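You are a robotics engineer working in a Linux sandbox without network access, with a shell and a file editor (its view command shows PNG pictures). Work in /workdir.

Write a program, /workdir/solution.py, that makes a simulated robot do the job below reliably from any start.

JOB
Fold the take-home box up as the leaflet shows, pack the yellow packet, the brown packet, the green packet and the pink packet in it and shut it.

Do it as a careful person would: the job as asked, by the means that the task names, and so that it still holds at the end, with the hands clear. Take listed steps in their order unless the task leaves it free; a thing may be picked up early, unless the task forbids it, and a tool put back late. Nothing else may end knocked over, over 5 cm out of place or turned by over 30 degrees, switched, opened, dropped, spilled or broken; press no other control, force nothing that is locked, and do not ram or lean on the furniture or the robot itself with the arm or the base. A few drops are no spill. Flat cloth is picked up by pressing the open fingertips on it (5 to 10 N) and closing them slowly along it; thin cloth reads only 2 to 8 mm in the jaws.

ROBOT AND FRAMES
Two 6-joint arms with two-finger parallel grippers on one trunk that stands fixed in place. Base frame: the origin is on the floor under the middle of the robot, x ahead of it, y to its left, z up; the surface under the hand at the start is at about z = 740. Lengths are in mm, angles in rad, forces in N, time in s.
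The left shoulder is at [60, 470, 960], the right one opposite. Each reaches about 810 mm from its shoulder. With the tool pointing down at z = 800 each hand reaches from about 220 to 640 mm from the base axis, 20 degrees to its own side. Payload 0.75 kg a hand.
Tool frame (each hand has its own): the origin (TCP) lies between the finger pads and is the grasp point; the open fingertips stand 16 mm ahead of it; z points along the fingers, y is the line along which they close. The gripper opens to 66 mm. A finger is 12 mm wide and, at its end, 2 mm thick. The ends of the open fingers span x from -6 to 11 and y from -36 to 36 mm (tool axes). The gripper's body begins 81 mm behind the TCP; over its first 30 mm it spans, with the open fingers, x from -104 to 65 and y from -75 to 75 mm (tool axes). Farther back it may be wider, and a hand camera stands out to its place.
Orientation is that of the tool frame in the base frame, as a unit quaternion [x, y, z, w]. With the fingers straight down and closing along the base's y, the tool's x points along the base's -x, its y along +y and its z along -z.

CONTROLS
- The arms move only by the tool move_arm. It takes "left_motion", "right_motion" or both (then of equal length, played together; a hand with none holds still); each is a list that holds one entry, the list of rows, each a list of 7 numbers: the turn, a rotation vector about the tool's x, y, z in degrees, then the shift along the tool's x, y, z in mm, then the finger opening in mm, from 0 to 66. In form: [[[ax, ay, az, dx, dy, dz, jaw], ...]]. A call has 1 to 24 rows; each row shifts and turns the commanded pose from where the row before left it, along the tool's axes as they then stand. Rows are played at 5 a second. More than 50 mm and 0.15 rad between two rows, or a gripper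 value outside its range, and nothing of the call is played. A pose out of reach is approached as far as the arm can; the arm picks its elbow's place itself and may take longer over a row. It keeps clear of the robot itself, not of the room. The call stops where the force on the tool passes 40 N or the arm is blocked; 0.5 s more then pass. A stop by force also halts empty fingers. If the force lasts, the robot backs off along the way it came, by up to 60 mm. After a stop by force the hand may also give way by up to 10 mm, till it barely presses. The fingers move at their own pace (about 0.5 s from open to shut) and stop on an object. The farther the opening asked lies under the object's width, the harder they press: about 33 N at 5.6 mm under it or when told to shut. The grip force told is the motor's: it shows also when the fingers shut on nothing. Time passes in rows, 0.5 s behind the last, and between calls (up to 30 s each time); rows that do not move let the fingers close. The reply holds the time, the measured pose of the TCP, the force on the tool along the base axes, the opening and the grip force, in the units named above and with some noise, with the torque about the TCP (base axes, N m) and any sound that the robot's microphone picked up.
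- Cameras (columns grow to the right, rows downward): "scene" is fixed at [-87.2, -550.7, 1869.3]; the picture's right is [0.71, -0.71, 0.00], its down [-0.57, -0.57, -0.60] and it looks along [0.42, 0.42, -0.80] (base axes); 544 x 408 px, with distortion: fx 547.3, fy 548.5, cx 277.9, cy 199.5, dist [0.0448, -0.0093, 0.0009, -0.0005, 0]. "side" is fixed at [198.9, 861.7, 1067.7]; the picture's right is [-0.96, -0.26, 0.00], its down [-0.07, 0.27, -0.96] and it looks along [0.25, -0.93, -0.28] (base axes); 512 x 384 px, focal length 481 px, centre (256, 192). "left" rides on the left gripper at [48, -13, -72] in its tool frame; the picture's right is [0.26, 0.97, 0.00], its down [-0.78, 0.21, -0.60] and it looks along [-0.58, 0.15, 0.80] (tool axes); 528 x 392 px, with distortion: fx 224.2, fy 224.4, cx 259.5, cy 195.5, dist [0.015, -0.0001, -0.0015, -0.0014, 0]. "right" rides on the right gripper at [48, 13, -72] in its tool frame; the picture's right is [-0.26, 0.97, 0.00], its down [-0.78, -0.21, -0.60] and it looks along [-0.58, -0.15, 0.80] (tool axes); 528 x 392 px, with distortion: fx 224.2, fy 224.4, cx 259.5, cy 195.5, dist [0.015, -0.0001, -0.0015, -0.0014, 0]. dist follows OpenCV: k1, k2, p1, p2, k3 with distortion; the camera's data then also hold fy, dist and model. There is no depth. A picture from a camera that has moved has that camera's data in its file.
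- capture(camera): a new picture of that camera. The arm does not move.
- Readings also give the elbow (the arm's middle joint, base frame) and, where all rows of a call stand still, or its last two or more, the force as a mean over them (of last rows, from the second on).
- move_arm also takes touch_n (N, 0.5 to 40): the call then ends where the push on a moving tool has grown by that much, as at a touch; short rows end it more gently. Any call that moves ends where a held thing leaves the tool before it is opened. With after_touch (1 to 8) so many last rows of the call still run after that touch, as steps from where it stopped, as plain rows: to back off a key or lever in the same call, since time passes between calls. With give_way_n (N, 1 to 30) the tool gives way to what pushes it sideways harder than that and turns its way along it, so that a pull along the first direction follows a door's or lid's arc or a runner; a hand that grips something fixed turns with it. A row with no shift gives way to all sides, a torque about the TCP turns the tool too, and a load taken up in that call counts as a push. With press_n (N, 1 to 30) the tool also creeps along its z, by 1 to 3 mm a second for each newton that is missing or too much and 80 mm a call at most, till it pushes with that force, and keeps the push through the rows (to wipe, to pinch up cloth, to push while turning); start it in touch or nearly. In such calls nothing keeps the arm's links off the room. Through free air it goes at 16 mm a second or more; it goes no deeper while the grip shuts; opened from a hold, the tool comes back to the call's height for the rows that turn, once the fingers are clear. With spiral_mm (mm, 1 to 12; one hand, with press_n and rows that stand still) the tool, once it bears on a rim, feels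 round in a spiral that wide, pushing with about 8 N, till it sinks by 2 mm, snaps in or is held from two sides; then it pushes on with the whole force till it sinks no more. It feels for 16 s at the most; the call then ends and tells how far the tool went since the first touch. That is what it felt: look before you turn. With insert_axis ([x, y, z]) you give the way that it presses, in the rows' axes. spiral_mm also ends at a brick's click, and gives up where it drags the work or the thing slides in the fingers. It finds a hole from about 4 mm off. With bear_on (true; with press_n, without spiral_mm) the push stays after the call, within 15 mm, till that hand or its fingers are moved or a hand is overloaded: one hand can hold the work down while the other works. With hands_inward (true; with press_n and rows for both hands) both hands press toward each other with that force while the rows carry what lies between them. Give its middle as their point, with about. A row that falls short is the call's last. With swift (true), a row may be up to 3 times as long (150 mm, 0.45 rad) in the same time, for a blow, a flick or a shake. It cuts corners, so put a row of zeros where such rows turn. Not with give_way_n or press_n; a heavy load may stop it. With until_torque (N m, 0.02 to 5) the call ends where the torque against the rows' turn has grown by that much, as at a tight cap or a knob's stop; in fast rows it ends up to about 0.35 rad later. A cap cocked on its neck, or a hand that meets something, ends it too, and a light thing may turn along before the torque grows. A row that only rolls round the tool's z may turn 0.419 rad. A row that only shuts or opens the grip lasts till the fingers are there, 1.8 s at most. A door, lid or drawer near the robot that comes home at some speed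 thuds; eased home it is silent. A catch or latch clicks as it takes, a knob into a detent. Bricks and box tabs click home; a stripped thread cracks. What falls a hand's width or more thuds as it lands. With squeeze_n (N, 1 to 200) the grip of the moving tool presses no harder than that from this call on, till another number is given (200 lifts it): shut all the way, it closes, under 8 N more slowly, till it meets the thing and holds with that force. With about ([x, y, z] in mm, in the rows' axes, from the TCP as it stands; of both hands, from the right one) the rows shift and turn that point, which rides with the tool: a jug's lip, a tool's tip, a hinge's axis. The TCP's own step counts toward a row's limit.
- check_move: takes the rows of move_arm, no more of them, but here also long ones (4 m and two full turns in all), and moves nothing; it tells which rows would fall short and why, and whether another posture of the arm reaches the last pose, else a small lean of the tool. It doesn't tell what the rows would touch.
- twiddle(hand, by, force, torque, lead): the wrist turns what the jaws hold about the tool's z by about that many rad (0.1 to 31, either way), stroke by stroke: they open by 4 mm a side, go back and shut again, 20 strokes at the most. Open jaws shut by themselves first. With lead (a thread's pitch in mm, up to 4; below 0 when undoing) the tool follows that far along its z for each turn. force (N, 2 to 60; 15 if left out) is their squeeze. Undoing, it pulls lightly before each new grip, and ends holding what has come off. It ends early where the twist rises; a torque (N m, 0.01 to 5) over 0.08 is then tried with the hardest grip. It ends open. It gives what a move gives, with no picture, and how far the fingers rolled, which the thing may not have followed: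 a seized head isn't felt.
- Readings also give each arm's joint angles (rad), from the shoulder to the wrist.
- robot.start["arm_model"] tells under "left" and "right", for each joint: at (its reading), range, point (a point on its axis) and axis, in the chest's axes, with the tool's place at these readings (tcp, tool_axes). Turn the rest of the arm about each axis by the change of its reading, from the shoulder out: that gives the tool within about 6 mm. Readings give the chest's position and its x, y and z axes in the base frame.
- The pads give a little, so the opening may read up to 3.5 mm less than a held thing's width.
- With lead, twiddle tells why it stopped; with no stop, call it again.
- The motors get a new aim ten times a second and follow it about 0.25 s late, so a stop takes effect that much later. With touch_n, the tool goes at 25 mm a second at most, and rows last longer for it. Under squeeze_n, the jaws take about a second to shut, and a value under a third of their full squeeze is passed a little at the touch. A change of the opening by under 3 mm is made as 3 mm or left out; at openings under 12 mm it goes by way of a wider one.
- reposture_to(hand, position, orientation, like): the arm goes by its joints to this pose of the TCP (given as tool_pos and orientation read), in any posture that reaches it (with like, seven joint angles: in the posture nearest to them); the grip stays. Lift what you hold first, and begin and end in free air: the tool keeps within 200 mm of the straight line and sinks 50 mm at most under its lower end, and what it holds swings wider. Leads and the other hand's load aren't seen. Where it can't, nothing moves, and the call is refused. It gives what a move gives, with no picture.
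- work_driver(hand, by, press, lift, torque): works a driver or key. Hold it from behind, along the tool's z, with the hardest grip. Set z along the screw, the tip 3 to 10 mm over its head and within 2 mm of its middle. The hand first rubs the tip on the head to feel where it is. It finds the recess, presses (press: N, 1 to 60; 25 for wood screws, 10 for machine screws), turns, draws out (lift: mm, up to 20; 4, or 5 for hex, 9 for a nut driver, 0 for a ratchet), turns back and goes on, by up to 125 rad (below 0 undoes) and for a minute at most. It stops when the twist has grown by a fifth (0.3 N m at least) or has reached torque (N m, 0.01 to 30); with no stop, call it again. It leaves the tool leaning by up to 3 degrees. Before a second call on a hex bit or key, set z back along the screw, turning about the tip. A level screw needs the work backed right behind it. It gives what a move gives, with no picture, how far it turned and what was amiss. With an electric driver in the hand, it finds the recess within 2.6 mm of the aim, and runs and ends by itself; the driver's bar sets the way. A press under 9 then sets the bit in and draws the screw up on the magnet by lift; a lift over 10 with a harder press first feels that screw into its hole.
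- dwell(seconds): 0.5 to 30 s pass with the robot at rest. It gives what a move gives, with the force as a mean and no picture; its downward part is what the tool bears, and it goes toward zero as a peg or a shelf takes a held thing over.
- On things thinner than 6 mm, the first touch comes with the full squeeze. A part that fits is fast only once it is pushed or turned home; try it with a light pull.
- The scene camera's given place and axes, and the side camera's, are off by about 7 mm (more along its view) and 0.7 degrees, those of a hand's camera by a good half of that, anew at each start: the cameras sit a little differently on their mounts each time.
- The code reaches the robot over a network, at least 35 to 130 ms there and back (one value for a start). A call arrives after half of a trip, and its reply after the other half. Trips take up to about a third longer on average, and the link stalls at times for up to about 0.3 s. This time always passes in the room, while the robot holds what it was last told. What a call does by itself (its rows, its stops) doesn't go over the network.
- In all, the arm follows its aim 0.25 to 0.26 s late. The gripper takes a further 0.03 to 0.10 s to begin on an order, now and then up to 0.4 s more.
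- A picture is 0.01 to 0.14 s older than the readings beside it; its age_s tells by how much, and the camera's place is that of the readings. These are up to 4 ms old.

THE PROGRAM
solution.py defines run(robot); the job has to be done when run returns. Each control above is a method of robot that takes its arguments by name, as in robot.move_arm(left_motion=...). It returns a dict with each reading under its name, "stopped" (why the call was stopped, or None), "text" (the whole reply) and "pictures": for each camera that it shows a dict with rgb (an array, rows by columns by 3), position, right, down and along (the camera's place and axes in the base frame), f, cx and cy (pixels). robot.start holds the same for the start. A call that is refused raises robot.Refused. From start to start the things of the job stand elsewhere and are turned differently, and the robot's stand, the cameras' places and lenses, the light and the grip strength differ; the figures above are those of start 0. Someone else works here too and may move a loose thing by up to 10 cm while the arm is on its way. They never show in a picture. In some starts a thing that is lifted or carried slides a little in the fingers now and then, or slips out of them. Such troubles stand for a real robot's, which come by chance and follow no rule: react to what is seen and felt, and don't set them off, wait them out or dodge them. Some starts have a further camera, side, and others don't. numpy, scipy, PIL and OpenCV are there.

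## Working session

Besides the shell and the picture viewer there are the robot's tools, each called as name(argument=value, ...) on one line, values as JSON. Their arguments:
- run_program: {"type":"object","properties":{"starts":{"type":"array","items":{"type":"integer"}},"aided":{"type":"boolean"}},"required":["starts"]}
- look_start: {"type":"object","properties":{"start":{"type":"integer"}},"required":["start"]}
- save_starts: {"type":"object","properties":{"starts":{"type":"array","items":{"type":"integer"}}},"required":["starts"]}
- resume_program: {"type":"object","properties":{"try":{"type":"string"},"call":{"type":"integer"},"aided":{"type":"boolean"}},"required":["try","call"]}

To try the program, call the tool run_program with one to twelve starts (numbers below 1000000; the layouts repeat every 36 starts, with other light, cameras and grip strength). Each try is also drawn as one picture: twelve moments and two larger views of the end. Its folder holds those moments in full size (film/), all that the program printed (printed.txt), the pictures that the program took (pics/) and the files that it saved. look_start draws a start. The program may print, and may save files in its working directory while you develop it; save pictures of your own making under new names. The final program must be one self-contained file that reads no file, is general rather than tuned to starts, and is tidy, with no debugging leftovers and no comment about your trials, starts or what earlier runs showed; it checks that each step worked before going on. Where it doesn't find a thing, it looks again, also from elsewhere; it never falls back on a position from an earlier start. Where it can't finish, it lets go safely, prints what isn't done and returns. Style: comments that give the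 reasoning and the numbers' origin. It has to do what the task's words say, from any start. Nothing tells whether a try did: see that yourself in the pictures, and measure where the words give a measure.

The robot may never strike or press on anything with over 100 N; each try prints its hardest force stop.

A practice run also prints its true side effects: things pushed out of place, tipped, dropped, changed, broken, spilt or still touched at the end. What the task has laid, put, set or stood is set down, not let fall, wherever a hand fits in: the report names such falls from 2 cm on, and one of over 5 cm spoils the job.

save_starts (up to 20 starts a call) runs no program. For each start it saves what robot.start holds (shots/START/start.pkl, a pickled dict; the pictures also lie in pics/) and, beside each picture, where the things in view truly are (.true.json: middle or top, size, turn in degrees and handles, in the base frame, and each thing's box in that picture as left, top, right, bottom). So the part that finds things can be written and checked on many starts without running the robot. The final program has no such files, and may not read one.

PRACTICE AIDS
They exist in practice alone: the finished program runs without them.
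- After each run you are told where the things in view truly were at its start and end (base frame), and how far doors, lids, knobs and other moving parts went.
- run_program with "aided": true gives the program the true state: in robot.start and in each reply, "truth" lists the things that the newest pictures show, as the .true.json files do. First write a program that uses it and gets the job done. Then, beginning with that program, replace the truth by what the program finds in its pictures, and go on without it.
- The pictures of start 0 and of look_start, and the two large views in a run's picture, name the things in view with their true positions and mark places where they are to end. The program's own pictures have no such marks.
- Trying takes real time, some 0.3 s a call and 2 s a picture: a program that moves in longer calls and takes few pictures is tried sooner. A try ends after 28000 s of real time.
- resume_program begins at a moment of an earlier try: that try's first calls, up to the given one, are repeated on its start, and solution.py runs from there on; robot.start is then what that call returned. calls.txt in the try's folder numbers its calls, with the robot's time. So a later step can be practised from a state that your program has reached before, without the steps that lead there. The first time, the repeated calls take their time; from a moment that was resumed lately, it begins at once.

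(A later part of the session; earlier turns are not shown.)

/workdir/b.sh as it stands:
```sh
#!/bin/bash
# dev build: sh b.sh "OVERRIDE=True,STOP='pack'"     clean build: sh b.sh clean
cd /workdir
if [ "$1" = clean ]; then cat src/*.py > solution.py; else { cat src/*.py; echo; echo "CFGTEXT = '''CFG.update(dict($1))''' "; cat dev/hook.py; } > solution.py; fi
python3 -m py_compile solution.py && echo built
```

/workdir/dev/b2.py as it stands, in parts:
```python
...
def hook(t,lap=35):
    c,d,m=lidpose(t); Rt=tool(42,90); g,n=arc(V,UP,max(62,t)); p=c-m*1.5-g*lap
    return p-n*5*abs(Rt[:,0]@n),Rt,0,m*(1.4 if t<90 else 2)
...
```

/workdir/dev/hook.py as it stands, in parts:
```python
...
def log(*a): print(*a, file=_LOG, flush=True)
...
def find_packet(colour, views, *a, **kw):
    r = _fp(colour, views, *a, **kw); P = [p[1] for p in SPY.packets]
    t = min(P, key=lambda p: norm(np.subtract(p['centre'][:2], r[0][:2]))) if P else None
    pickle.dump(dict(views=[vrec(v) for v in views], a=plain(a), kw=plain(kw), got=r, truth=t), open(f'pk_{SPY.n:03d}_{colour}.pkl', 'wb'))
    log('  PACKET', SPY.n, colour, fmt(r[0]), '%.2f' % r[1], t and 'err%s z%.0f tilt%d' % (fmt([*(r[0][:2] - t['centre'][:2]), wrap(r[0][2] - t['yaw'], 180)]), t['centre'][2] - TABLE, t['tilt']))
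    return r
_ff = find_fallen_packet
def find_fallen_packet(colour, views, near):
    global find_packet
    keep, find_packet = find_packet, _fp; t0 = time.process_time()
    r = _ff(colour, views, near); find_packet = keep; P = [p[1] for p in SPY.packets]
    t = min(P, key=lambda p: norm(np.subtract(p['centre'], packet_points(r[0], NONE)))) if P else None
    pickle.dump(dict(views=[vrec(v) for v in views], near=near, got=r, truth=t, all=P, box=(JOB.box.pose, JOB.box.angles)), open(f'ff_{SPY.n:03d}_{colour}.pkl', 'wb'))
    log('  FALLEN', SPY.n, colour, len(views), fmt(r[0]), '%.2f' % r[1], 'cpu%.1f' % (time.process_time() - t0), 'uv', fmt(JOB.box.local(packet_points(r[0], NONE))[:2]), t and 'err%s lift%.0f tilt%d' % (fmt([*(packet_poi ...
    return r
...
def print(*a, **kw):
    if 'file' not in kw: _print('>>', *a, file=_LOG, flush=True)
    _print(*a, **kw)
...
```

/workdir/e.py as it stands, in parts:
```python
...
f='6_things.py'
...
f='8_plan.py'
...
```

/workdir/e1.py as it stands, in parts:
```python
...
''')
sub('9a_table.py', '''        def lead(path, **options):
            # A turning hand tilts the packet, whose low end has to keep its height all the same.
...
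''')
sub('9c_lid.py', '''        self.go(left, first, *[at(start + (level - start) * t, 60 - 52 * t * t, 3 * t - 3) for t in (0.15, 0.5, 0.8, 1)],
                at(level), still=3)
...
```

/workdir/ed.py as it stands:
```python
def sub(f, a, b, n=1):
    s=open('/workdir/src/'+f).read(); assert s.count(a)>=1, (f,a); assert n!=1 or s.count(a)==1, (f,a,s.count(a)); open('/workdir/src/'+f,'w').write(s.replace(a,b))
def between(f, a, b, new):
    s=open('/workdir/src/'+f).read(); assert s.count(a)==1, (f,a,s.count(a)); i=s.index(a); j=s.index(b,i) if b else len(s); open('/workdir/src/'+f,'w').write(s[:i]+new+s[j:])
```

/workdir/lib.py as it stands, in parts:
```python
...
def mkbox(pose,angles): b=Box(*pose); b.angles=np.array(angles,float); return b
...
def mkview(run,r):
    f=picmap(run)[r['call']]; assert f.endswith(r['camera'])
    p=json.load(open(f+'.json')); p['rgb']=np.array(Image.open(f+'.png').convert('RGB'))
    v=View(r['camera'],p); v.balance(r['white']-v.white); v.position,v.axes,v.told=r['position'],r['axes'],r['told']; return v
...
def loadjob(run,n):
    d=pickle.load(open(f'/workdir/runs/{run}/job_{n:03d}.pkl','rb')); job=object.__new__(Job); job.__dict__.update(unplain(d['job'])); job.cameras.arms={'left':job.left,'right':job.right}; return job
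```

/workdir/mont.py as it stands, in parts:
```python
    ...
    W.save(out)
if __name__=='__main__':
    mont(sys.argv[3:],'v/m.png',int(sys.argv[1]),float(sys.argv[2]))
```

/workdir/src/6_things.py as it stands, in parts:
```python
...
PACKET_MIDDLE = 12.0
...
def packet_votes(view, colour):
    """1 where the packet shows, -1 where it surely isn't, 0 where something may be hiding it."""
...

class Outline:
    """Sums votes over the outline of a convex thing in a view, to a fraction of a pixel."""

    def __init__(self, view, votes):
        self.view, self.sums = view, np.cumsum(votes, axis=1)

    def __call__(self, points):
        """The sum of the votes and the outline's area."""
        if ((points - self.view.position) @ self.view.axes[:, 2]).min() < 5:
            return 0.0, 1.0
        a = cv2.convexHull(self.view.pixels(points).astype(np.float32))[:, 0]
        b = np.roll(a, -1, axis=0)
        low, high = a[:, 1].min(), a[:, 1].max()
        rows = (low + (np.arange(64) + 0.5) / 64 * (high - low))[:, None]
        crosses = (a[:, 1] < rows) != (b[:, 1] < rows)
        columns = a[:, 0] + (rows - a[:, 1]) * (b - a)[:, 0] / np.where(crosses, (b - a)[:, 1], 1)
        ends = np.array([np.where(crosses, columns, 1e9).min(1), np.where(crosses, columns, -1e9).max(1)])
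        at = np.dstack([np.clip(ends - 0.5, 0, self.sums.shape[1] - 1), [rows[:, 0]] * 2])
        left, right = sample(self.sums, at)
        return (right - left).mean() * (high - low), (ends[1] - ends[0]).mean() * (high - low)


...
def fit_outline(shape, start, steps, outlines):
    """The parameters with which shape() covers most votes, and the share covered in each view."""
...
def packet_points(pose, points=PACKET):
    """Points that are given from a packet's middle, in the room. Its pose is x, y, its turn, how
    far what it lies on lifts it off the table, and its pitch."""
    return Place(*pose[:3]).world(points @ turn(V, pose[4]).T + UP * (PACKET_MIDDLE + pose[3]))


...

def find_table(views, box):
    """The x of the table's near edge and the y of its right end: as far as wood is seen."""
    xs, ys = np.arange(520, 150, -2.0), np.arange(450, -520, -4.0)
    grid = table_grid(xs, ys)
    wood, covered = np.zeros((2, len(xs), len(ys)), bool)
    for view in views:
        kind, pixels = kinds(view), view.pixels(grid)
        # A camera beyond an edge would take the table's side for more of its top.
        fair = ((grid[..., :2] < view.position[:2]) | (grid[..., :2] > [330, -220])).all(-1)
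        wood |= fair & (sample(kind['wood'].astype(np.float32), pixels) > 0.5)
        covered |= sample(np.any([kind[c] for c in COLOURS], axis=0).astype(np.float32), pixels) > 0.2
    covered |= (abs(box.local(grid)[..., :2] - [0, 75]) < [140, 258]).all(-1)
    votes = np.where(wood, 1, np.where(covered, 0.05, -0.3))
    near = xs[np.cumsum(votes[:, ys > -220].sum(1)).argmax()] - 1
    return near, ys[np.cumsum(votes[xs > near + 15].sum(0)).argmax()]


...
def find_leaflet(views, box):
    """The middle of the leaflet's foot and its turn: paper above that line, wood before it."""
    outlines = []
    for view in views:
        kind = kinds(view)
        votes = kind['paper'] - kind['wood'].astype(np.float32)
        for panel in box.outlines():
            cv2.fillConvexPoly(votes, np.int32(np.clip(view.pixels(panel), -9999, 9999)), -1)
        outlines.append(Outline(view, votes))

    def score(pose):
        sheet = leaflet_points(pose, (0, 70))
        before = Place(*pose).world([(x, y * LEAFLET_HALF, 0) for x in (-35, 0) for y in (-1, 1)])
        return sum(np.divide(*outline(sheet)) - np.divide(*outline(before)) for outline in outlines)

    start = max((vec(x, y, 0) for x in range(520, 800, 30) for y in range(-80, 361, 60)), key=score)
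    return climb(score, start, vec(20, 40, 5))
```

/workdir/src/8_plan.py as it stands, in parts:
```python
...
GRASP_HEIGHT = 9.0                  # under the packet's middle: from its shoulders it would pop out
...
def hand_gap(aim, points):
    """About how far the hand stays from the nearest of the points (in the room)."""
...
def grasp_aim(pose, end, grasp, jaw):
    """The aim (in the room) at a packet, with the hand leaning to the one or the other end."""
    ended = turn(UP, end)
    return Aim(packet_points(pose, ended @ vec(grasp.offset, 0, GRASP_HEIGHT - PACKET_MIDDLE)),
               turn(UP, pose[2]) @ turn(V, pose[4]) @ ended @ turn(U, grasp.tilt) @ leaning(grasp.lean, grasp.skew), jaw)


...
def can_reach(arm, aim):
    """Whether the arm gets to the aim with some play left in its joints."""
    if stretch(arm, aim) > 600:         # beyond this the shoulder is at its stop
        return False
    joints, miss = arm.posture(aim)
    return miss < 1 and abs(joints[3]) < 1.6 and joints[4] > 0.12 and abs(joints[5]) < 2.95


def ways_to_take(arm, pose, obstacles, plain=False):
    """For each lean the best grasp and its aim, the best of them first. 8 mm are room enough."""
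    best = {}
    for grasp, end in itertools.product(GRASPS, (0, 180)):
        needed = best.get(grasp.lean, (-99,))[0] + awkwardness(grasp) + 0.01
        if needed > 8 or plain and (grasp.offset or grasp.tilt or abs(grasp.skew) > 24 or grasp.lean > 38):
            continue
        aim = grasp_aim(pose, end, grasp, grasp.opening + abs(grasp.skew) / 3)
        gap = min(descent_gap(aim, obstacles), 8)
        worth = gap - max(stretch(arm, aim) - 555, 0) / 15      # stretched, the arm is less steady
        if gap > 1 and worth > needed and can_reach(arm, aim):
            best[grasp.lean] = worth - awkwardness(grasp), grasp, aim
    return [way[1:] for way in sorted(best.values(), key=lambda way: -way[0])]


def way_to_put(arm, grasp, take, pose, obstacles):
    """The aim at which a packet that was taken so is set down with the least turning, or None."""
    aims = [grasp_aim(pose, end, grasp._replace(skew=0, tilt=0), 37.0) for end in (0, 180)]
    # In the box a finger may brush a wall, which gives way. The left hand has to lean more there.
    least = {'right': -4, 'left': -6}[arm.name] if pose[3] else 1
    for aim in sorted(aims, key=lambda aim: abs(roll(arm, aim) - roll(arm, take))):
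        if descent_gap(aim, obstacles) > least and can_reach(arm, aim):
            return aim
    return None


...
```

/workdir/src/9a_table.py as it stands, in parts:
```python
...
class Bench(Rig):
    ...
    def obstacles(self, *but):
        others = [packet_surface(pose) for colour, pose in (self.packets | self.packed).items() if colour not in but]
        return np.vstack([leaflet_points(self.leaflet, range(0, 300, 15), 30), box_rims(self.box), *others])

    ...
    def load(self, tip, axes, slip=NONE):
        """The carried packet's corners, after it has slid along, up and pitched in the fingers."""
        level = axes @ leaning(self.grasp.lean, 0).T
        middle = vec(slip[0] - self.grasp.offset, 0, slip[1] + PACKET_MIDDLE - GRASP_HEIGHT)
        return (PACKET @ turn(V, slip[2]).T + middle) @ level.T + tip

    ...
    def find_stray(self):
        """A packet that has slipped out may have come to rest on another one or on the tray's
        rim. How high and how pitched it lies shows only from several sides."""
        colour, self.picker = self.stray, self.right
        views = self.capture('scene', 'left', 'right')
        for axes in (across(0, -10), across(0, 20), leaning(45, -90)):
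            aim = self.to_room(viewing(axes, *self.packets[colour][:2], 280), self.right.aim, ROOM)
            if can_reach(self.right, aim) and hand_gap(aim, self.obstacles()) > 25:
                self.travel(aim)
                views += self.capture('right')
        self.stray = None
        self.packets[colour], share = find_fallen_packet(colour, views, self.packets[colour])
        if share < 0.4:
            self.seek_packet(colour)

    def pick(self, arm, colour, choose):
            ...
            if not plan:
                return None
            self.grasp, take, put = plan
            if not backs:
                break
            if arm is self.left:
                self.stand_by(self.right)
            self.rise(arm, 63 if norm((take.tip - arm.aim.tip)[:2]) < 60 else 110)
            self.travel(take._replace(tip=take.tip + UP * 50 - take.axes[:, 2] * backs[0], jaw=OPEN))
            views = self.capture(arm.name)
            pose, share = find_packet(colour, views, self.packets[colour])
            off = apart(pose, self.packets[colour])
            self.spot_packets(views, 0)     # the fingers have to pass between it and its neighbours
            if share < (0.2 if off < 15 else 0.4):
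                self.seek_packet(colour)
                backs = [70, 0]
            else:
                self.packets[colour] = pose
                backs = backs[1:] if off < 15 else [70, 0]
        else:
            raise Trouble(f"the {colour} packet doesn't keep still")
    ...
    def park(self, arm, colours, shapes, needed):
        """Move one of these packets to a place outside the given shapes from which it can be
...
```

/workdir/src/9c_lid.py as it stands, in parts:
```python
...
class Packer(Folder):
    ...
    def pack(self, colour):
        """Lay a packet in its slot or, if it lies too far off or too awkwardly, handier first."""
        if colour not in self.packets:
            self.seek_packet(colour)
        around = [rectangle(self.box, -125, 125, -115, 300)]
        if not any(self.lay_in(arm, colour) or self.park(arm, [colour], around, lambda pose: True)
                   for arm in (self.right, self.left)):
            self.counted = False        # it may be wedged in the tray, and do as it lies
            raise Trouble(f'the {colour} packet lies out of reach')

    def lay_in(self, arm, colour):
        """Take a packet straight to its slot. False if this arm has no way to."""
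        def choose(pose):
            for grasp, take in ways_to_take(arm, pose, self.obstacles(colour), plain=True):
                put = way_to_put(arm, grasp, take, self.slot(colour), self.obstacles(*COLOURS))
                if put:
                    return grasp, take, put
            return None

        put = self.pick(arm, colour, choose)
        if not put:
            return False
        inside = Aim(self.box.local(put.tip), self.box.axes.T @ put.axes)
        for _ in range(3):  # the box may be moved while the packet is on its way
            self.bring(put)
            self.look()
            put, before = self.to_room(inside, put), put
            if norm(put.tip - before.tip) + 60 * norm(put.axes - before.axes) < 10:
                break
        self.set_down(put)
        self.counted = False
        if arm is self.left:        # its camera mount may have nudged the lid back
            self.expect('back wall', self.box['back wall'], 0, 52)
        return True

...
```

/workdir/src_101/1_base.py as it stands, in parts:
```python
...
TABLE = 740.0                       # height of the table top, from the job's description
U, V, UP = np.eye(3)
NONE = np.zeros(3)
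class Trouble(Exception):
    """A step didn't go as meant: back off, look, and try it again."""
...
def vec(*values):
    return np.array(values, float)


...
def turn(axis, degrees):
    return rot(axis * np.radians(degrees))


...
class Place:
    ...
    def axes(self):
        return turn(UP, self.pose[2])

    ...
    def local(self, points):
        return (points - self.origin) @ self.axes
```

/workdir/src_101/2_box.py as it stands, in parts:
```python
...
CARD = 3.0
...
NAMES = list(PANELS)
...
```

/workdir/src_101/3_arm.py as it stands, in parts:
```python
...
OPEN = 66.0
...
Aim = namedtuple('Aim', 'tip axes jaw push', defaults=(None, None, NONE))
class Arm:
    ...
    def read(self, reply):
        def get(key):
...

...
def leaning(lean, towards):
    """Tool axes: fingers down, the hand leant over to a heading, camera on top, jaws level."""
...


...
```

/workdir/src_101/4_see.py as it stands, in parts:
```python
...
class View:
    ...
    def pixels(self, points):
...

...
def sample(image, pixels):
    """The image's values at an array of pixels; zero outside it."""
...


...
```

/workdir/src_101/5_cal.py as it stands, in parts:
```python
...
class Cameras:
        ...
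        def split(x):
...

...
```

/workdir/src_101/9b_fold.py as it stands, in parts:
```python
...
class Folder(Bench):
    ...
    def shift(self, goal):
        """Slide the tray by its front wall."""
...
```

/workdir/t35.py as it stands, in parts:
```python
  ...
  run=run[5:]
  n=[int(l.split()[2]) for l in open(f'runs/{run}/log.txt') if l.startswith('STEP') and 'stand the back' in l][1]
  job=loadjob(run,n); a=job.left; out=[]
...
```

```bash
cd /workdir && python3 lg.py 105_start176 578 590 | cut -c1-170; echo; python3 lg.py 105_start177 538 556 | cut -c1-170; echo; python3 lg.py 105_start7209 542 575 | cut -c1-170
```

```text
578 t990 bring:1634 R[92 -120 73]d[-1 0 -1]F[-1 0 -3]w29 T[385 -76 2] bw=38 P[-2 -8 5]/24/0
579 t993 travel:1558 R[8 -130 73]d[-2 3 -1]F[4 2 -2]w29 T[385 -76 3]  P[4 -7 4]/24/0
  DROP yellow [10 -133 16]
     !! 580 None ['heard: thud, thud']
580 t995 bring_:11 R[9 -130 74]d[-1 4 0]F[1 1 0]w51   P[-41 -122 -62]/0/72
581 t1000 bring_:11 R[7 -130 74]d[-2 3 0]F[1 1 1]w0   P[-42 -120 -62]/0/72
>> Trouble when trying to pack the yellow packet: the yellow packet is not in the hand
582 t1001 withdraw:2491    
583 t1002 withdraw:2491 R[12 -135 74]d[2 -2 0]F[1 1 -2]w0   
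584 t1003 withdraw:2493 R[13 -146 122]d[1 -5 -1]F[-1 0 -3]w0   
585 t1006 stand_by:1442    
  LOOK 588 q=0.52 [390.1 -70.2 3.6] err[5.1 5.8 1.0] bw=46(38)* l=-4(7)*
  PACKET 588 yellow [432 -25 -2 0 0] 0.00 err[-160 93 -46] z12 tilt0
  PACKET 588 brown [272 -197 179 0 0] 0.86 err[4 4 -0] z12 tilt0
  PACKET 588 green [632 -164 -150 0 0] 0.93 err[3 8 1] z12 tilt0
  PACKET 588 pink [595 -111 -135 0 0] 0.88 err[3 7 1] z12 tilt0
STEP call 588 t1006 find the yellow packet again 

STEP call 538 t989 pack the yellow packet 
539 t996 travel:1558 R[-42 -140 137]d[10 -40 12]F[-2 -2 0]w65   
540 t1000 travel:1558 R[-49 -99 129]d[3 2 4]F[3 3 0]w65   
  PACKET 541 yellow [353 -184 5 0 0] 0.62 err[8 8 -0] z15 tilt98
  PACKET 541 yellow [353 -184 5 0 0] 0.62 err[8 8 -0] z15 tilt98
  PACKET 541 brown [412 -265 150 0 0] 0.42 err[4 8 -1] z12 tilt0
  PACKET 541 green [470 -225 53 0 0] 0.00 err[-25 3 69] z12 tilt0
  PACKET 541 pink [448 -256 -95 0 0] 0.06 err[40 17 -66] z12 tilt0
542 t1002 travel:1558 R[-31 -104 60]d[1 1 1]F[-2 -1 1]w65   
  PACKET 543 yellow [353 -183 6 0 0] 0.61 err[8 9 1] z15 tilt98
  PACKET 543 yellow [353 -183 6 0 0] 0.61 err[8 9 1] z15 tilt98
  PACKET 543 brown [414 -266 152 0 0] 0.28 err[6 7 1] z12 tilt0
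  PACKET 543 green [445 80 103 0 0] 0.00 err[-174 185 21] z12 tilt0
  PACKET 543 pink [490 -236 -47 0 0] 0.00 err[-5 -8 -31] z12 tilt0
544 t1004 travel:1558 R[-32 -102 40]d[0 1 1]F[1 0 1]w58   
545 t1006 pick:1624 R[-33 -103 9]d[-1 0 0]F[-2 -2 2]w58   
546 t1013 pick:1626 R[-32 -101 9]d[0 2 0]F[-1 -1 3]w35 T[379 -92 -1] iw=93 
547 t1014 bring:1634 R[-34 -102 72]d[-2 0 -2]F[0 0 -4]w35 T[384 -98 -5]/7 bw=38 P[5 12 6]/92/1
548 t1020 travel:1558 R[22 -34 95]d[-35 -39 21]F[-5 -4 -1]w33 T[391 -212 -178]/28  P[-6 -2 5]/102/-5
     !! 549 stopped in row 13 (right hand): the arm was blocked (hand on something outside); the commanded pose is now the measure
549 t1023 travel:1558 R[55 -7 76]d[-2 -12 2]F[4 4 -1]w57 T[359 -162 158]/13 fbe=84 wt=86 bw=28 P[15 5 5]/103/36
>> Trouble when trying to pack the yellow packet: stopped in row 13 (right hand): the arm was blocked (hand on something outside); the commanded pose is now the measured 
550 t1029 travel:1558 R[-7 -76 92]d[24 27 18]F[4 4 -2]w0 T[365 -166 159]/11 bw=32 P[-126 -5 -80]/0/48
551 t1032 travel:1558 R[-33 -105 77]d[-1 -2 3]F[3 3 -2]w0   P[-69 86 -65]/0/-22
>> While withdrawing: the yellow packet is not in the hand
552 t1033 withdraw:2491    
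553 t1034 withdraw:2491 R[-33 -104 74]d[-1 -1 0]F[-1 -2 1]w0   
554 t1035 withdraw:2493 R[-50 -100 121]d[-1 0 0]F[-1 0 -3]w0  l=5 
555 t1041 stand_by:1442 R[-3 -152 183]d[-30 34 -38]F[0 1 -3]w40   
556 t1045 stand_by:1442    

STEP call 542 t1011 pack the yellow packet 
543 t1016 travel:1558 R[75 -7 128]d[1 1 0]F[-5 -4 0]w64 T[388 -77 0]  
  PACKET 544 yellow [457 -83 -88 0 0] 0.67 err[-3 -6 -0] z19 tilt120
  PACKET 544 yellow [457 -83 -88 0 0] 0.67 err[-3 -6 -0] z19 tilt120
  PACKET 544 brown [589 -127 -133 0 0] 0.34 err[-5 -5 2] z12 tilt0
  PACKET 544 green [403 -230 16 0 0] 0.96 err[-4 -3 -0] z12 tilt0
  PACKET 544 pink [543 -272 161 0 0] 0.68 err[-8 -3 -2] z12 tilt0
545 t1018 travel:1558 R[73 -2 59]d[0 -1 0]F[1 0 1]w64 T[388 -77 -0]  
  PACKET 546 yellow [458 -84 -88 0 0] 0.66 err[-2 -7 0] z19 tilt120
  PACKET 546 yellow [458 -84 -88 0 0] 0.66 err[-2 -7 0] z19 tilt120
  PACKET 546 brown [482 -95 -85 0 0] 0.32 err[22 -18 3] z19 tilt120
  PACKET 546 green [403 -229 15 0 0] 0.90 err[-4 -2 -1] z12 tilt0
  PACKET 546 pink [544 -271 163 0 0] 0.67 err[-7 -2 -0] z12 tilt0
547 t1020 travel:1558 R[73 -2 39]d[-2 0 0]F[-2 -1 1]w56   
548 t1022 pick:1624 R[75 -1 10]d[0 1 1]F[-1 -1 1]w56   
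549 t1028 pick:1626 R[73 0 8]d[-1 2 -1]F[-2 -3 3]w27 T[382 -81 2]  
550 t1030 bring:1634 R[76 0 72]d[1 2 -2]F[1 0 -3]w27 T[385 -80 2]/1  P[-6 3 10]/89/0
551 t1032 travel:1558 R[59 6 73]d[2 1 -1]F[5 4 -2]w27 T[368 -71 0]/1  P[-6 2 10]/89/0
  LOOK 554 q=0.21 [383.7 -81.8 -0.3] err[16.7 -10.8 -0.3] the box doesn't show clearly
>> Trouble when trying to pack the yellow packet: the box doesn't show clearly
555 t1035 travel:1558 R[75 0 77]d[0 2 3]F[-6 -4 1]w27 T[384 -80 2]/1  P[-6 3 10]/89/0
557 t1036 set_down:1647 R[73 -3 41]d[-1 -1 1]F[0 1 1]w27 T[382 -84 3]/1  P[-6 3 11]/89/0
558 t1038 set_down:1648 R[74 -1 9]d[-1 1 -1]F[-1 -2 2]w27 T[383 -82 3]  P[-5 2 10]/89/0
  SLIP 558 Grasp(lean=10, skew=0, tilt=0, offset=0, opening=54)
559 t1040 let_go:1663 R[74 -1 8]d[-1 1 -2]F[0 -1 1]w34  bw=38 P[-6 0 10]/82/0
560 t1041 let_go:1665 R[77 -1 80]d[2 1 0]F[1 0 -2]w34   
561 t1042 withdraw:2491    
562 t1043 withdraw:2491 R[73 -1 81]d[-2 0 1]F[5 6 -2]w44   
563 t1045 withdraw:2493 R[75 -10 129]d[0 1 0]F[0 0 -3]w44 T[383 -82 2]  
564 t1047 stand_by:1442    
  LOOK 567 q=0.63 [376.7 -87.0 1.9] err[-6.3 -5.0 -0.4] 
  PACKET 567 yellow [457 -88 -87 0 0] 0.31 err[-1 -10 1] z18 tilt82
  PACKET 567 brown [588 -127 -134 0 0] 0.82 err[-6 -5 1] z12 tilt0
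  PACKET 567 green [402 -230 15 0 0] 0.90 err[-5 -3 -1] z12 tilt0
  PACKET 567 pink [545 -274 163 0 0] 0.95 err[-6 -5 0] z12 tilt0
STEP call 567 t1047 find the yellow packet again 
571 t1053 travel:1558 R[-7 6 167]d[2 2 7]F[-1 -1 0]w66 T[383 -82 3]  
573 t1058 travel:1558 R[77 -105 149]d[-1 1 -1]F[5 2 -2]w66   
  FALLEN 574 yellow 5 [456 -75 -88 0 0] 0.66 cpu1.4 uv [80 9] err[-2 3 -6 0] lift6 tilt82
STEP call 574 t1058 pack the yellow packet 
575 t1062 travel:1558 R[82 -3 132]d[2 0 4]F[-6 -3 -1]w66 T[383 -82 2]  
```

```bash
cd /workdir && python3 lg.py 105_start172 691 735 | grep -v "PACKET" | cut -c1-150; echo; python3 lg.py 105_start180 492 520 | grep -v "PACKET.*\(brown\|green\|pink\)" | uniq | cut -c1-150;  python3 lg.py 105_start180 624 645 | grep -v "PACKET.*\(yellow\|green\|pink\)" | uniq | cut -c1-150
```

```text
STEP call 691 t1166 pack the green packet 
692 t1170 travel:1558 R[-47 -31 126]d[2 1 1]F[-2 -3 0]w64   
694 t1173 travel:1558 R[-49 -7 61]d[3 2 2]F[-3 -3 2]w64   
696 t1175 travel:1558 R[-51 -7 40]d[1 1 1]F[0 0 1]w41   
697 t1176 pick:1624 R[-50 -6 11]d[2 2 2]F[1 0 1]w41   
698 t1179 pick:1626 R[-52 -8 8]d[-1 1 -1]F[-1 -2 1]w27 T[399 -83 1]  
699 t1180 bring:1634 R[-52 -6 75]d[0 2 1]F[1 -1 -2]w27 T[399 -84 1]  P[5 -3 11]/111/-1
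700 t1182 travel:1558 R[-17 5 74]d[2 0 0]F[-4 -5 0]w27   P[5 -2 11]/111/-1
  LOOK 703 q=0.61 [401.0 -78.6 1.3] err[2.0 5.4 0.6] 
705 t1183 set_down:1647 R[-21 4 41]d[-2 -1 -2]F[-1 0 1]w27   P[6 -2 12]/110/0
706 t1185 set_down:1648 R[-17 6 15]d[2 1 2]F[0 1 1]w27   P[5 -3 11]/111/0
  SLIP 706 Grasp(lean=10, skew=0, tilt=0, offset=0, opening=41)
707 t1186 let_go:1663 R[-17 6 15]d[2 1 2]F[0 1 2]w34   P[5 1 3]/98/0
708 t1188 let_go:1665 R[-16 5 82]d[3 0 2]F[0 0 -4]w34   
STEP call 708 t1188 look into the tray 
709 t1190 hover:1449    
710 t1192 hover:1449 R[1 -37 199]d[1 -1 2]F[4 4 0]w65  bw=38 
  LOOK 713 q=0.65 [401.9 -80.0 1.3] err[2.9 4.0 0.6] 
STEP call 713 t1192 pack the pink packet 
714 t1195 stand_by:1442    
715 t1199 travel:1558 R[240 -166 114]d[0 2 -1]F[-3 -2 0]w65   
717 t1201 travel:1558 R[278 -146 59]d[0 2 0]F[-6 -2 1]w65   
719 t1204 travel:1558 R[279 -146 39]d[0 2 0]F[-2 -1 2]w54   
720 t1205 pick:1624 R[280 -145 12]d[2 2 3]F[-5 -1 2]w54   
721 t1208 pick:1626 R[283 -144 14]d[4 4 5]F[-2 0 0]w29   
722 t1210 bring:1634 R[279 -148 75]d[1 0 1]F[3 0 -2]w29   P[10 2 -1]/0/-1
723 t1215 travel:1558 R[264 -159 132]d[18 10 58]F[7 3 -2]w29   P[-2 -3 4]/75/-8
724 t1221 travel:1558 R[248 -168 76]d[1 2 2]F[6 3 -2]w29   P[9 4 -0]/1/0
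725 t1222 travel:1558    P[8 3 -1]/0/0
727 t1223 set_down:1647 R[252 -167 42]d[2 2 2]F[-5 -2 1]w29   P[9 4 -0]/0/0
728 t1225 set_down:1648 R[251 -167 13]d[1 2 3]F[-3 -1 1]w29   P[9 3 -1]/0/0
  SLIP 728 Grasp(lean=38, skew=0, tilt=0, offset=0, opening=54)
729 t1226 let_go:1663 R[252 -167 13]d[2 2 3]F[-4 -3 2]w36   P[9 3 -1]/0/0
730 t1228 let_go:1665 R[251 -166 84]d[1 3 4]F[3 2 -2]w36   
STEP call 730 t1228 pack the pink packet 
731 t1230 travel:1558 R[223 -175 125]d[-1 0 0]F[-6 -2 0]w65   
733 t1232 travel:1558 R[248 -166 61]d[1 1 2]F[-6 -3 1]w65   
735 t1234 travel:1558 R[247 -167 39]d[-1 1 0]F[-3 -3 2]w54   

STEP call 492 t874 pack the yellow packet 
493 t880 travel:1558 R[-29 -28 150]d[1 0 -1]F[-3 -5 -1]w66   
  PACKET 494 yellow [364 -137 -66 25 -28] 0.89 err[-0 -8 -1] z39 tilt30
495 t882 travel:1558 R[-18 -51 86]d[2 0 1]F[0 1 2]w66   
  PACKET 496 yellow [371 -156 -66 25 -28] 0.98 err[7 -27 -1] z39 tilt30
497 t888 travel:1558 R[-26 -30 138]d[0 0 -2]F[-2 -6 1]w66   
498 t888 travel:1558    
  PACKET 499 yellow [362 -134 -66 25 -28] 0.89 err[-2 -5 -1] z39 tilt30
500 t894 travel:1558 R[-33 -28 152]d[-2 1 1]F[4 6 0]w66   
501 t895 travel:1558    
  PACKET 502 yellow [365 -138 -67 25 -28] 0.84 err[1 -9 -2] z39 tilt30
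503 t897 travel:1558 R[-17 -53 84]d[1 -1 0]F[1 0 2]w66   
  PACKET 504 yellow [372 -160 -66 25 -28] 0.83 err[8 -31 -1] z39 tilt30
505 t900 travel:1558 R[-8 -58 157]d[-1 2 4]F[0 -1 -2]w66   
  PACKET 506 yellow [363 -134 -66 25 -28] 0.63 err[-1 -5 -1] z39 tilt30
507 t903 travel:1558 R[-30 -30 151]d[0 -1 0]F[2 1 1]w66   
  PACKET 508 yellow [366 -141 -67 25 -28] 0.81 err[2 -12 -2] z39 tilt30
>> Trouble when trying to pack the yellow packet: the yellow packet doesn't keep still
509 t904 withdraw:2491    
510 t905 withdraw:2491 R[-30 -30 149]d[0 -1 -2]F[-4 -4 0]w66   
511 t906 withdraw:2493 R[-37 -14 197]d[-1 1 -2]F[0 1 -2]w66   
512 t910 stand_by:1442    
  LOOK 515 q=0.62 [383.9 -87.4 -0.2] err[-2.1 -3.4 -0.2] 
  PACKET 515 yellow [361 -133 -66 25 -28] 0.80 err[-3 -4 -1] z39 tilt30
STEP call 515 t910 pack the yellow packet 
516 t916 travel:1558 R[-16 -56 159]d[18 -40 20]F[-4 -5 -1]w66   
517 t919 travel:1558 R[-31 -16 139]d[3 0 0]F[-3 -4 0]w66   
  PACKET 518 yellow [362 -134 -66 25 -28] 0.89 err[-2 -5 -1] z39 tilt30
519 t925 travel:1558 R[-23 -44 91]d[-2 4 6]F[4 5 -1]w66   
520 t926 travel:1558 R[-21 -46 85]d[0 1 1]F[3 5 -3]w66   
STEP call 624 t1098 pack the brown packet 
625 t1104 travel:1558 R[0 -25 154]d[0 -1 2]F[-5 -6 0]w66   
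  PACKET 626 brown [374 -137 68 26 28] 0.59 err[-5 -11 1] z39 tilt29
627 t1106 travel:1558 R[-11 -52 82]d[0 -1 -3]F[2 2 0]w66   
  PACKET 628 brown [365 -154 69 26 28] 0.63 err[-14 -28 2] z39 tilt29
     MISS 629 right 3 [375 -115 881]
629 t1112 travel:1558 R[-10 -32 128]d[0 -5 -13]F[-5 -8 0]w66   
630 t1114 travel:1558 R[-8 -27 139]d[1 0 -2]F[-4 -7 0]w66   
  PACKET 631 brown [379 -130 67 26 28] 0.82 err[0 -4 0] z39 tilt29
632 t1120 travel:1558 R[-2 -24 148]d[-3 -1 -4]F[6 7 0]w66   
633 t1123 travel:1558 R[1 -23 150]d[-1 0 -2]F[6 7 0]w66   
  PACKET 634 brown [372 -142 68 26 28] 0.60 err[-7 -16 1] z39 tilt29
635 t1125 travel:1558 R[-12 -56 85]d[1 -1 0]F[4 6 -1]w66   
  PACKET 636 brown [364 -157 69 26 28] 0.62 err[-15 -31 2] z39 tilt29
637 t1131 travel:1558 R[-12 -35 127]d[-1 -6 -14]F[-4 -7 0]w66   
638 t1133 travel:1558 R[-10 -31 138]d[1 -1 -3]F[-5 -7 -1]w66   
  PACKET 639 brown [379 -130 67 26 28] 0.82 err[-0 -4 0] z39 tilt29
640 t1139 travel:1558 R[-2 -24 151]d[-3 0 -1]F[5 7 0]w66   
641 t1141 travel:1558 R[0 -23 154]d[-1 1 2]F[3 4 0]w66   
  PACKET 642 brown [370 -145 68 26 28] 0.63 err[-9 -19 1] z39 tilt29
>> Trouble when trying to pack the brown packet: the brown packet doesn't keep still
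643 t1143 withdraw:2491    
644 t1144 withdraw:2491 R[2 -24 150]d[1 -1 -2]F[1 2 1]w66   
645 t1145 withdraw:2493 R[9 -10 199]d[2 0 -1]F[-5 -6 -2]w66   
```

```bash
cd /workdir && python3 lg.py 105_start172 480 840 | grep -E "let_go:1663|DROP|STEP.*(pack|shut)|!!|pick:1626" | cut -c1-130
```

```text
487 t850 pick:1626 R[-59 -194 8]d[-1 -1 -1]F[-1 -2 2]w29   
  DROP yellow [20 -128 -15]
STEP call 499 t871 find the yellow packet again 
STEP call 508 t884 pack the yellow packet 
516 t901 pick:1626 R[19 -118 28]d[-2 1 -2]F[1 0 3]w29   
  DROP yellow [-8 -5 -4]
STEP call 528 t922 find the yellow packet again 
STEP call 537 t935 pack the yellow packet 
544 t949 pick:1626 R[-3 -10 9]d[-1 -1 0]F[-1 -1 3]w29   
553 t957 let_go:1663 R[56 2 13]d[-1 0 0]F[0 1 2]w36 T[400 -82 1]  P[1 -1 2]/0/0
STEP call 559 t963 pack the brown packet 
567 t980 pick:1626 R[41 -207 10]d[1 0 1]F[-1 0 4]w29   
  DROP brown [-15 -100 6]
STEP call 579 t1001 find the brown packet again 
STEP call 588 t1013 pack the brown packet 
595 t1027 pick:1626 R[0 -164 9]d[-1 1 0]F[0 0 5]w29   
  DROP brown [32 -62 20]
STEP call 606 t1042 find the brown packet again 
STEP call 615 t1054 pack the brown packet 
622 t1068 pick:1626 R[38 -44 31]d[0 0 -2]F[-1 -1 3]w30   
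631 t1077 let_go:1663 R[19 6 14]d[0 2 1]F[-2 0 2]w37   P[4 -4 1]/180/0
STEP call 637 t1082 pack the green packet 
644 t1095 pick:1626 R[133 -117 7]d[-1 2 -2]F[-2 -2 2]w29   
  DROP green [-28 -47 17]
STEP call 655 t1112 find the green packet again 
STEP call 664 t1124 pack the green packet 
671 t1139 pick:1626 R[-27 -46 32]d[-1 -1 -4]F[-2 -1 1]w29   
  DROP green [-4 -11 25]
STEP call 682 t1154 find the green packet again 
STEP call 691 t1166 pack the green packet 
698 t1179 pick:1626 R[-52 -8 8]d[-1 1 -1]F[-1 -2 1]w27 T[399 -83 1]  
707 t1186 let_go:1663 R[-17 6 15]d[2 1 2]F[0 1 2]w34   P[5 1 3]/98/0
STEP call 713 t1192 pack the pink packet 
721 t1208 pick:1626 R[283 -144 14]d[4 4 5]F[-2 0 0]w29   
729 t1226 let_go:1663 R[252 -167 13]d[2 2 3]F[-4 -3 2]w36   P[9 3 -1]/0/0
STEP call 730 t1228 pack the pink packet 
737 t1239 pick:1626 R[248 -166 8]d[0 1 -1]F[-1 0 3]w29   
  DROP pink [54 -60 7]
STEP call 749 t1262 find the pink packet again 
STEP call 758 t1274 pack the pink packet 
765 t1287 pick:1626 R[54 -57 49]d[-1 -1 -1]F[-4 -3 1]w29   
  DROP pink [58 -17 7]
STEP call 776 t1302 find the pink packet again 
STEP call 783 t1312 pack the pink packet 
790 t1325 pick:1626 R[35 -5 28]d[-2 0 -3]F[2 1 3]w29   
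799 t1334 let_go:1663 R[-57 8 12]d[0 1 -1]F[1 1 3]w36 T[398 -84 1]  P[4 -3 3]/0/-1
STEP call 805 t1339 shut the lid 
STEP call 830 t1383 see whether the lid is shut 
```

```bash
cd /workdir && awk '/def shift/,/^$/' src/9b_fold.py; grep -n "def outlines" -A8 src/2_box.py; grep -n "MARK_AT" src/2_box.py | head -3; grep -n "^PANELS\|^NAMES\|^LOCKED\|^CARD\|^WALL" -A1 src/2_box.py | cut -c1-160
```

```text
    def shift(self, goal):
        """Slide the tray by its front wall."""
        arm, grip = self.right, vec(0, -83, 30)
        self.rise(arm, 70)
        self.fly({arm: Aim(grip + UP * 40, across(0, 12), 30)})
        self.go(arm, grip, step=20, learn=True)
        self.grip(arm, 0)
        self.stand_by(self.left)
        self.box.pose = goal.copy()
        self.go(arm, Aim(grip, across(0, 12)), step=15, still=2)
        self.grip(arm, 26)
        self.watch(arm, 30, -20, 240)
106:    def outlines(self):
107-        return [np.c_[panel.outline, np.full(len(panel.outline), MID)] @ axes.T + shift
108-                for panel, axes, shift in zip(PANELS.values(), *self.frames())]
109-
110-
111-def fences():
112-    """Each panel's outline as eight half planes: a point is within if point @ out < at."""
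113-    outs, ats = np.zeros((len(NAMES), 2, 8)), np.ones((len(NAMES), 1, 8))
114-    for k, panel in enumerate(PANELS.values()):
148:MARK_AT, MARK_OUT, MARK_PANEL, MARK_CUT = edge_marks()
7:CARD = 3.0
8-MID = CARD / 2
--
61:PANELS = blank_panels()
62:NAMES = list(PANELS)
63:WALL, LID, FLAP = (PANELS[name].length for name in ('back wall', 'lid', 'flap'))
64-STATE = 3 + len(NAMES)              # unknowns: the place, and an angle for each panel
--
74:LOCKED = {'near side': 90, 'far side': 90, 'near front ear': 89.5, 'far front ear': 89.5,
75-          'front wall': 89.5, 'wall top': 84, 'inner wall': 95}
```

```bash
cd /workdir && cat > t37.py <<'EOF'
from lib import *
from multiprocessing import Pool
WALLS=[NAMES.index(n) for n in ('near side','far side','front wall','wall top','back wall')]
def ff(colour, views, near, box, mode):
    outlines=[]
    for view in views:
        votes=packet_votes(view,colour)
        if mode:
            m=np.zeros(votes.shape,np.uint8); P=box.outlines()
            for k in WALLS:
                if ((P[k]-view.position)@view.axes[:,2]).min()>5: cv2.fillConvexPoly(m,cv2.convexHull(np.int32(np.clip(view.pixels(P[k]),-9999,9999))),1)
            votes=np.where(m>0,np.maximum(votes,mode),votes).astype(np.float32)
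        outlines.append(Outline(view,votes))
    fits=[]
    for lift in (0,20,40):
        pose=find_packet(colour,views,vec(*near[:3],lift,0))[0]
        for _ in range(2): pose,shares=fit_outline(packet_points,pose,vec(5,5,5,8,8),outlines)
        fits.append((pose,shares))
    return max(fits,key=lambda f:f[1].sum())
def one(f):
    run=f.split('/')[-2]; d=pickle.load(open(f,'rb')); colour=f[:-4].split('_')[-1]
    V_=[mkview(run,r) for r in d['views']]; box=mkbox(*d['box']); t=d['truth']
    out=[]
    for mode in (0,-0.3,-0.05):
        p,s=ff(colour,V_,d['near'],box,mode); out.append((p[3]-(t['centre'][2]-752),p[4],s.max()))
    return run[4:],f.split('ff_')[1][:-4],t['centre'][2]-752,t['tilt'],np.array(out)
if __name__=='__main__':
    R=Pool(4).map(one,sorted(glob.glob('/workdir/runs/105_*/ff_*.pkl'))); R=[r for r in R if r[4][0,2]>0.2]
    for r in R:
        if abs(r[4][:,0]).max()>3.5: print(*r[:4],r[4][:,0].round(),r[4][:,1].round(),r[4][:,2])
    E=np.array([r[4][:,0] for r in R]); print(len(R),np.median(E,0),np.percentile(abs(E),80,axis=0),abs(E).max(0))
EOF
nproc; time python3 t37.py
```

```text
2
start177 538_yellow 3.0 98 [-4. -4. -4.] [ 0.  0. -0.] [0.88 0.9  0.9 ]
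start178 483_yellow 4.0 57 [-4. -3. -4.] [-1. -1. -1.] [0.92 0.91 0.92]
start178 510_yellow 3.0 180 [-4. -4. -4.] [0. 0. 0.] [0.89 0.89 0.89]
start178 588_brown 6.0 98 [-5. -5. -5.] [-12.  -5.  -4.] [0.46 0.47 0.48]
start180 1016_pink 13.0 144 [10.  1.  1.] [ 2. -6. -6.] [0.88 0.93 0.94]
start180 1041_pink 12.0 144 [11.  1.  1.] [ 3. -5. -6.] [0.87 0.93 0.94]
start180 1068_pink 10.0 133 [23. -0. -1.] [-8.  7.  3.] [0.55 0.72 0.75]
start180 881_pink 28.0 148 [5. 4. 4.] [-27. -26. -26.] [0.88 0.89 0.89]
start180 911_pink 28.0 150 [10.  2.  2.] [-17. -27. -27.] [0.77 0.87 0.88]
start180 937_pink 21.0 159 [10.  2.  2.] [ -7. -18. -19.] [0.83 0.92 0.93]
start180 963_pink 19.0 160 [10.  2.  2.] [ -4. -16. -16.] [0.86 0.93 0.94]
start180 989_pink 14.0 145 [11.  2.  1.] [-0. -8. -8.] [0.88 0.94 0.94]
60 [-1.01 -0.93 -0.97] [3.36 2.29 2.21] [22.99  5.34  5.45]
real	2m57.768s
user	5m43.362s
sys	0m2.229s
```

```bash
cd /workdir && cat > e.py <<'EOF'
from ed import sub, between
f='6_things.py'
between(f,'def find_fallen_packet(','def find_table(', '''def find_fallen_packet(colour, views, near, box):
    """As find_packet, but it may lie on something or lean against it. The views have to be from
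    several sides, so in some of them a wall of the box may be hiding a part of it."""
    outlines, fits = [], []
    for view in views:
        votes = packet_votes(view, colour)
        standing = covered(view, [panel for panel in box.outlines() if panel[:, 2].max() > TABLE + 20])
        outlines.append(Outline(view, np.where(standing, np.maximum(votes, -0.3), votes)))
    for lift in (0, 20, 40):        # on the table, on a packet, on the rim
        pose = find_packet(colour, views, vec(*near[:3], lift, 0))[0]
        for _ in range(2):          # with five unknowns, the first climb may stall
            pose, shares = fit_outline(packet_points, pose, vec(5, 5, 5, 8, 8), outlines)
        fits.append((pose, shares))
    pose, shares = max(fits, key=lambda fit: fit[1].sum())
    pose[3:] *= pose[3] > 7         # rolled on its side in the tray, it is lifted by 6 mm
    return pose, shares.max()


''')
sub(f,'''class Outline:''','''def covered(view, panels):
    """Which pixels show one of these panels, or something that lies before them."""
    mask = np.zeros(view.clear.shape, np.uint8)
    for panel in panels:
        cv2.fillConvexPoly(mask, np.int32(np.clip(view.pixels(panel), -9999, 9999)), 1)
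    return mask > 0


class Outline:''')
sub(f,'''        for panel in box.outlines():
            cv2.fillConvexPoly(votes, np.int32(np.clip(view.pixels(panel), -9999, 9999)), -1)
''','''        votes[covered(view, box.outlines())] = -1
''')
sub(f,"wood, covered = np.zeros","wood, hidden = np.zeros")
sub(f,"        covered |= sample(","        hidden |= sample(")
sub(f,"    covered |= (abs(","    hidden |= (abs(")
sub(f,"np.where(covered, 0.05, -0.3)","np.where(hidden, 0.05, -0.3)")
f='8_plan.py'
sub(f,'''    ended = turn(UP, end)
    return Aim(packet_points(pose, ended @ vec(grasp.offset, 0, GRASP_HEIGHT - PACKET_MIDDLE)),
               turn(UP, pose[2]) @ turn(V, pose[4]) @ ended @ turn(U, grasp.tilt) @ leaning(grasp.lean, grasp.skew), jaw)
''','''    tip = packet_points(pose, turn(UP, end) @ vec(grasp.offset, 0, GRASP_HEIGHT - PACKET_MIDDLE))
    axes = turn(UP, pose[2]) @ turn(V, pose[4]) @ turn(UP, end)
    return Aim(tip, axes @ turn(U, grasp.tilt) @ leaning(grasp.lean, grasp.skew), jaw)
''')
sub(f,'''        if gap > 1 and worth > needed and can_reach(arm, aim):
''','''        # A wall next to the packet must not come between the fingers, or they would lift the box.
        if gap > 1 and worth > needed and hand_gap(aim._replace(jaw=20), obstacles) > 0 and can_reach(arm, aim):
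''')
f='9a_table.py'
sub(f,"find_fallen_packet(colour, views, self.packets[colour])","find_fallen_packet(colour, views, self.packets[colour], self.box)")
sub(f,'''backs[0], jaw=OPEN))
''','''backs[0], jaw=OPEN))
            if self.packets[colour][3] > CARD:      # a perched one is known better than one view shows it
                backs = backs[1:]
                continue
''')
f='9c_lid.py'
between(f,'''        if not any(self.lay_in(arm, colour) or''','''    def lay_in(''','''        if any(self.lay_in(arm, colour) or self.park(arm, [colour], around, lambda pose: True)
               for arm in (self.right, self.left)):
            return
        self.counted = False        # if it has fallen into the tray, it may do as it lies
        u, v, _ = self.box.local(packet_points(self.packets[colour], NONE))
        if abs(u) < 110 and -125 < v < -90:         # the front wall leaves no room for a finger
            self.shift(self.box.pose + V * 25)
        else:
            raise Trouble(f'the {colour} packet lies out of reach')

''')
s=open('dev/hook.py').read()
s=s.replace("def find_fallen_packet(colour, views, near):","def find_fallen_packet(colour, views, near, box):").replace("_ff(colour, views, near)","_ff(colour, views, near, box)")
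open('dev/hook.py','w').write(s)
EOF
python3 e.py && python3 chk.py; cat > t38.py <<'EOF'
# does the between-the-jaws check alter plans on the table?
from lib import *
import re
src=open('/workdir/src/8_plan.py').read(); i=src.index('def ways_to_take'); j=src.index('def way_to_put')
exec(src[i:j].replace('def ways_to_take','def old_ways').replace(' and hand_gap(aim._replace(jaw=20), obstacles) > 0',''))
n=d=0
for r in sorted(glob.glob('/workdir/runs/094_*'))[:12]:
    run=r.split('/')[-1]; L=[l for l in open(r+'/log.txt') if l.startswith('STEP')]
    for l in [x for x in L if 'aside' in x][:1]+[x for x in L if 'pack the' in x][:1]:
        job=loadjob(run,int(l.split()[2])); job.packets={c:np.r_[p,0,0] for c,p in job.packets.items()}; job.packed={}
        for c,p in job.packets.items():
            a,b=[[w[0] for w in f(job.right,p,job.obstacles(c))] for f in (old_ways,ways_to_take)]; n+=1
            if a!=b: d+=1; print(run,l[:40],c,a[:2],b[:2],len(a),len(b))
print(n,d)
EOF
time python3 t38.py
```

```text
unknown set()
unused {'run'}
unused attrs set()
unknown self. set()
lines 2558 longer than 120: 0
88 0
real	0m32.208s
user	0m31.764s
sys	0m0.069s
```

```bash
cd /workdir && sh b.sh "RUN='105_start177',CALL=538,MAX=8,STOP='brown'"
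```

```text
built
```

resume_program(try="105_start177", call=538, aided=true)

```text
start 177: the program ran to its end; ended at 1376 s after 249 calls; force stops 0; side effects: none; picture: runs/106_start177/film.png
truly, at the start (base frame, mm): take-home box middle [395.0, 68.0, 741.0], turned 7.0 degrees; packet middle [289.0, -234.0, 752.0], turned -115.0 degrees; take-home box inside top [394.0, 70.0, 743.0], turned 7.0 degrees; packet middle [375.0, -189.0, 752.0], turned -92.0 degrees; packet middle [619.0, -105.0, 752.0], turned 82.0 degrees; packet middle [458.0, -209.0, 752.0], turned 71.0 degrees; take-home box left side middle [282.0, 55.0, 741.0], turned to 0.0 degrees (shut 90.0, open 0.0); take-home box back wall middle [382.0, 176.0, 741.0], turned to -0.0 degrees (shut 90.0, open 0.0); take-home box left back ear middle [270.0, 162.0, 741.0], turned to 0.0 degrees (shut 90.0, open 0.0); take-home box front wall middle [407.0, -39.0, 741.0], turned to -0.0 degrees (shut 90.0, open 0.0); take-home box left front ear middle [295.0, -54.0, 741.0], turned to -0.0 degrees (shut 90.0, open 0.0); take-home box right side middle [507.0, 81.0, 741.0], turned to 0.0 degrees (shut 90.0, open 0.0); take-home box lid middle [370.0, 278.0, 741.0], turned to 0.0 degrees (shut 90.0, open 0.0); take-home box right back ear middle [494.0, 188.0, 741.0], turned to 0.0 degrees (shut 90.0, open 0.0); take-home box left lid wing middle [267.0, 269.0, 741.0], turned to 0.0 degrees (shut 90.0, open 0.0); take-home box inner wall middle [413.0, -88.0, 741.0], turned to 0.0 degrees (shut 90.0, open 0.0)
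truly, at the end (base frame, mm): take-home box middle [381.0, -61.0, 741.0], turned 0.0 degrees; packet middle [438.0, -52.0, 758.0], turned -91.0 degrees; take-home box inside top [381.0, -59.0, 743.0], turned 0.0 degrees; packet middle [408.0, -273.0, 752.0], turned -29.0 degrees; packet middle [619.0, -105.0, 752.0], turned 82.0 degrees; packet middle [495.0, -228.0, 752.0], turned -16.0 degrees; take-home box lid flap middle [383.0, 172.0, 901.0], turned to 54.0 degrees (shut 90.0, open 0.0); take-home box wall top middle [381.0, -144.0, 785.0], turned to 86.4 degrees (shut 90.0, open 0.0); take-home box front wall middle [381.0, -148.0, 763.0], turned to 89.3 degrees (shut 90.0, open 0.0); take-home box inner wall middle [381.0, -141.0, 764.0], turned to 92.6 degrees (shut 90.0, open 0.0); take-home box right front ear middle [445.0, -145.0, 763.0], turned to 89.5 degrees (shut 90.0, open 0.0); take-home box lid middle [383.0, 117.0, 826.0], turned to 6.3 degrees (shut 90.0, open 0.0); take-home box left front ear middle [317.0, -144.0, 763.0], turned to 89.5 degrees (shut 90.0, open 0.0); take-home box left lid wing middle [296.0, 108.0, 840.0], turned to 92.3 degrees (shut 90.0, open 0.0); take-home box right lid wing middle [470.0, 107.0, 840.0], turned to 89.7 degrees (shut 90.0, open 0.0); take-home box right side middle [473.0, -61.0, 763.0], turned to 89.9 degrees (shut 90.0, open 0.0)
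truly, parts that move: take-home box left side turns from 90 (shut) to 0 (open) degrees: 0 at the start, 0 to 159.1 on the way, 89.8 at the end; take-home box back wall turns from 90 (shut) to 0 (open) degrees: -0 at the start, -0.9 to 90.6 on the way, 38.8 at the end; take-home box left back ear turns from 90 (shut) to 0 (open) degrees: 0 at the start, -73.1 to 150.8 on the way, 85.7 at the end; take-home box front wall turns from 90 (shut) to 0 (open) degrees: -0 at the start, -0 to 90.6 on the way, 89.3 at the end; take-home box left front ear turns from 90 (shut) to 0 (open) degrees: -0 at the start, -73.1 to 149.7 on the way, 89.5 at the end; take-home box right side turns from 90 (shut) to 0 (open) degrees: 0 at the start, 0 to 160.4 on the way, 89.9 at the end; take-home box lid turns from 90 (shut) to 0 (open) degrees: 0 at the start, -0.2 to 25.1 on the way, 6.3 at the end; take-home box right back ear turns from 90 (shut) to 0 (open) degrees: 0 at the start, -77.5 to 148.3 on the way, 85.4 at the end
Trouble when trying to pack the yellow packet: the yellow packet doesn't keep still
Trouble when trying to pack the yellow packet: the yellow packet doesn't keep still
Trouble when trying to pack the yellow packet: the yellow packet doesn't keep still
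Trouble when trying to pack the yellow packet: the yellow packet doesn't keep still
too many
STOPPED by hook
calls 787 t1376 steps 47 last: pack the yellow packet | T[381 -61 -0] ns=90 nfe=90 nbe=86 fs=90 ffe=90 fbe=85 fw=89 wt=86 iw=93 bw=39 l=6 nwg=92 fwg=90 fl=54
```

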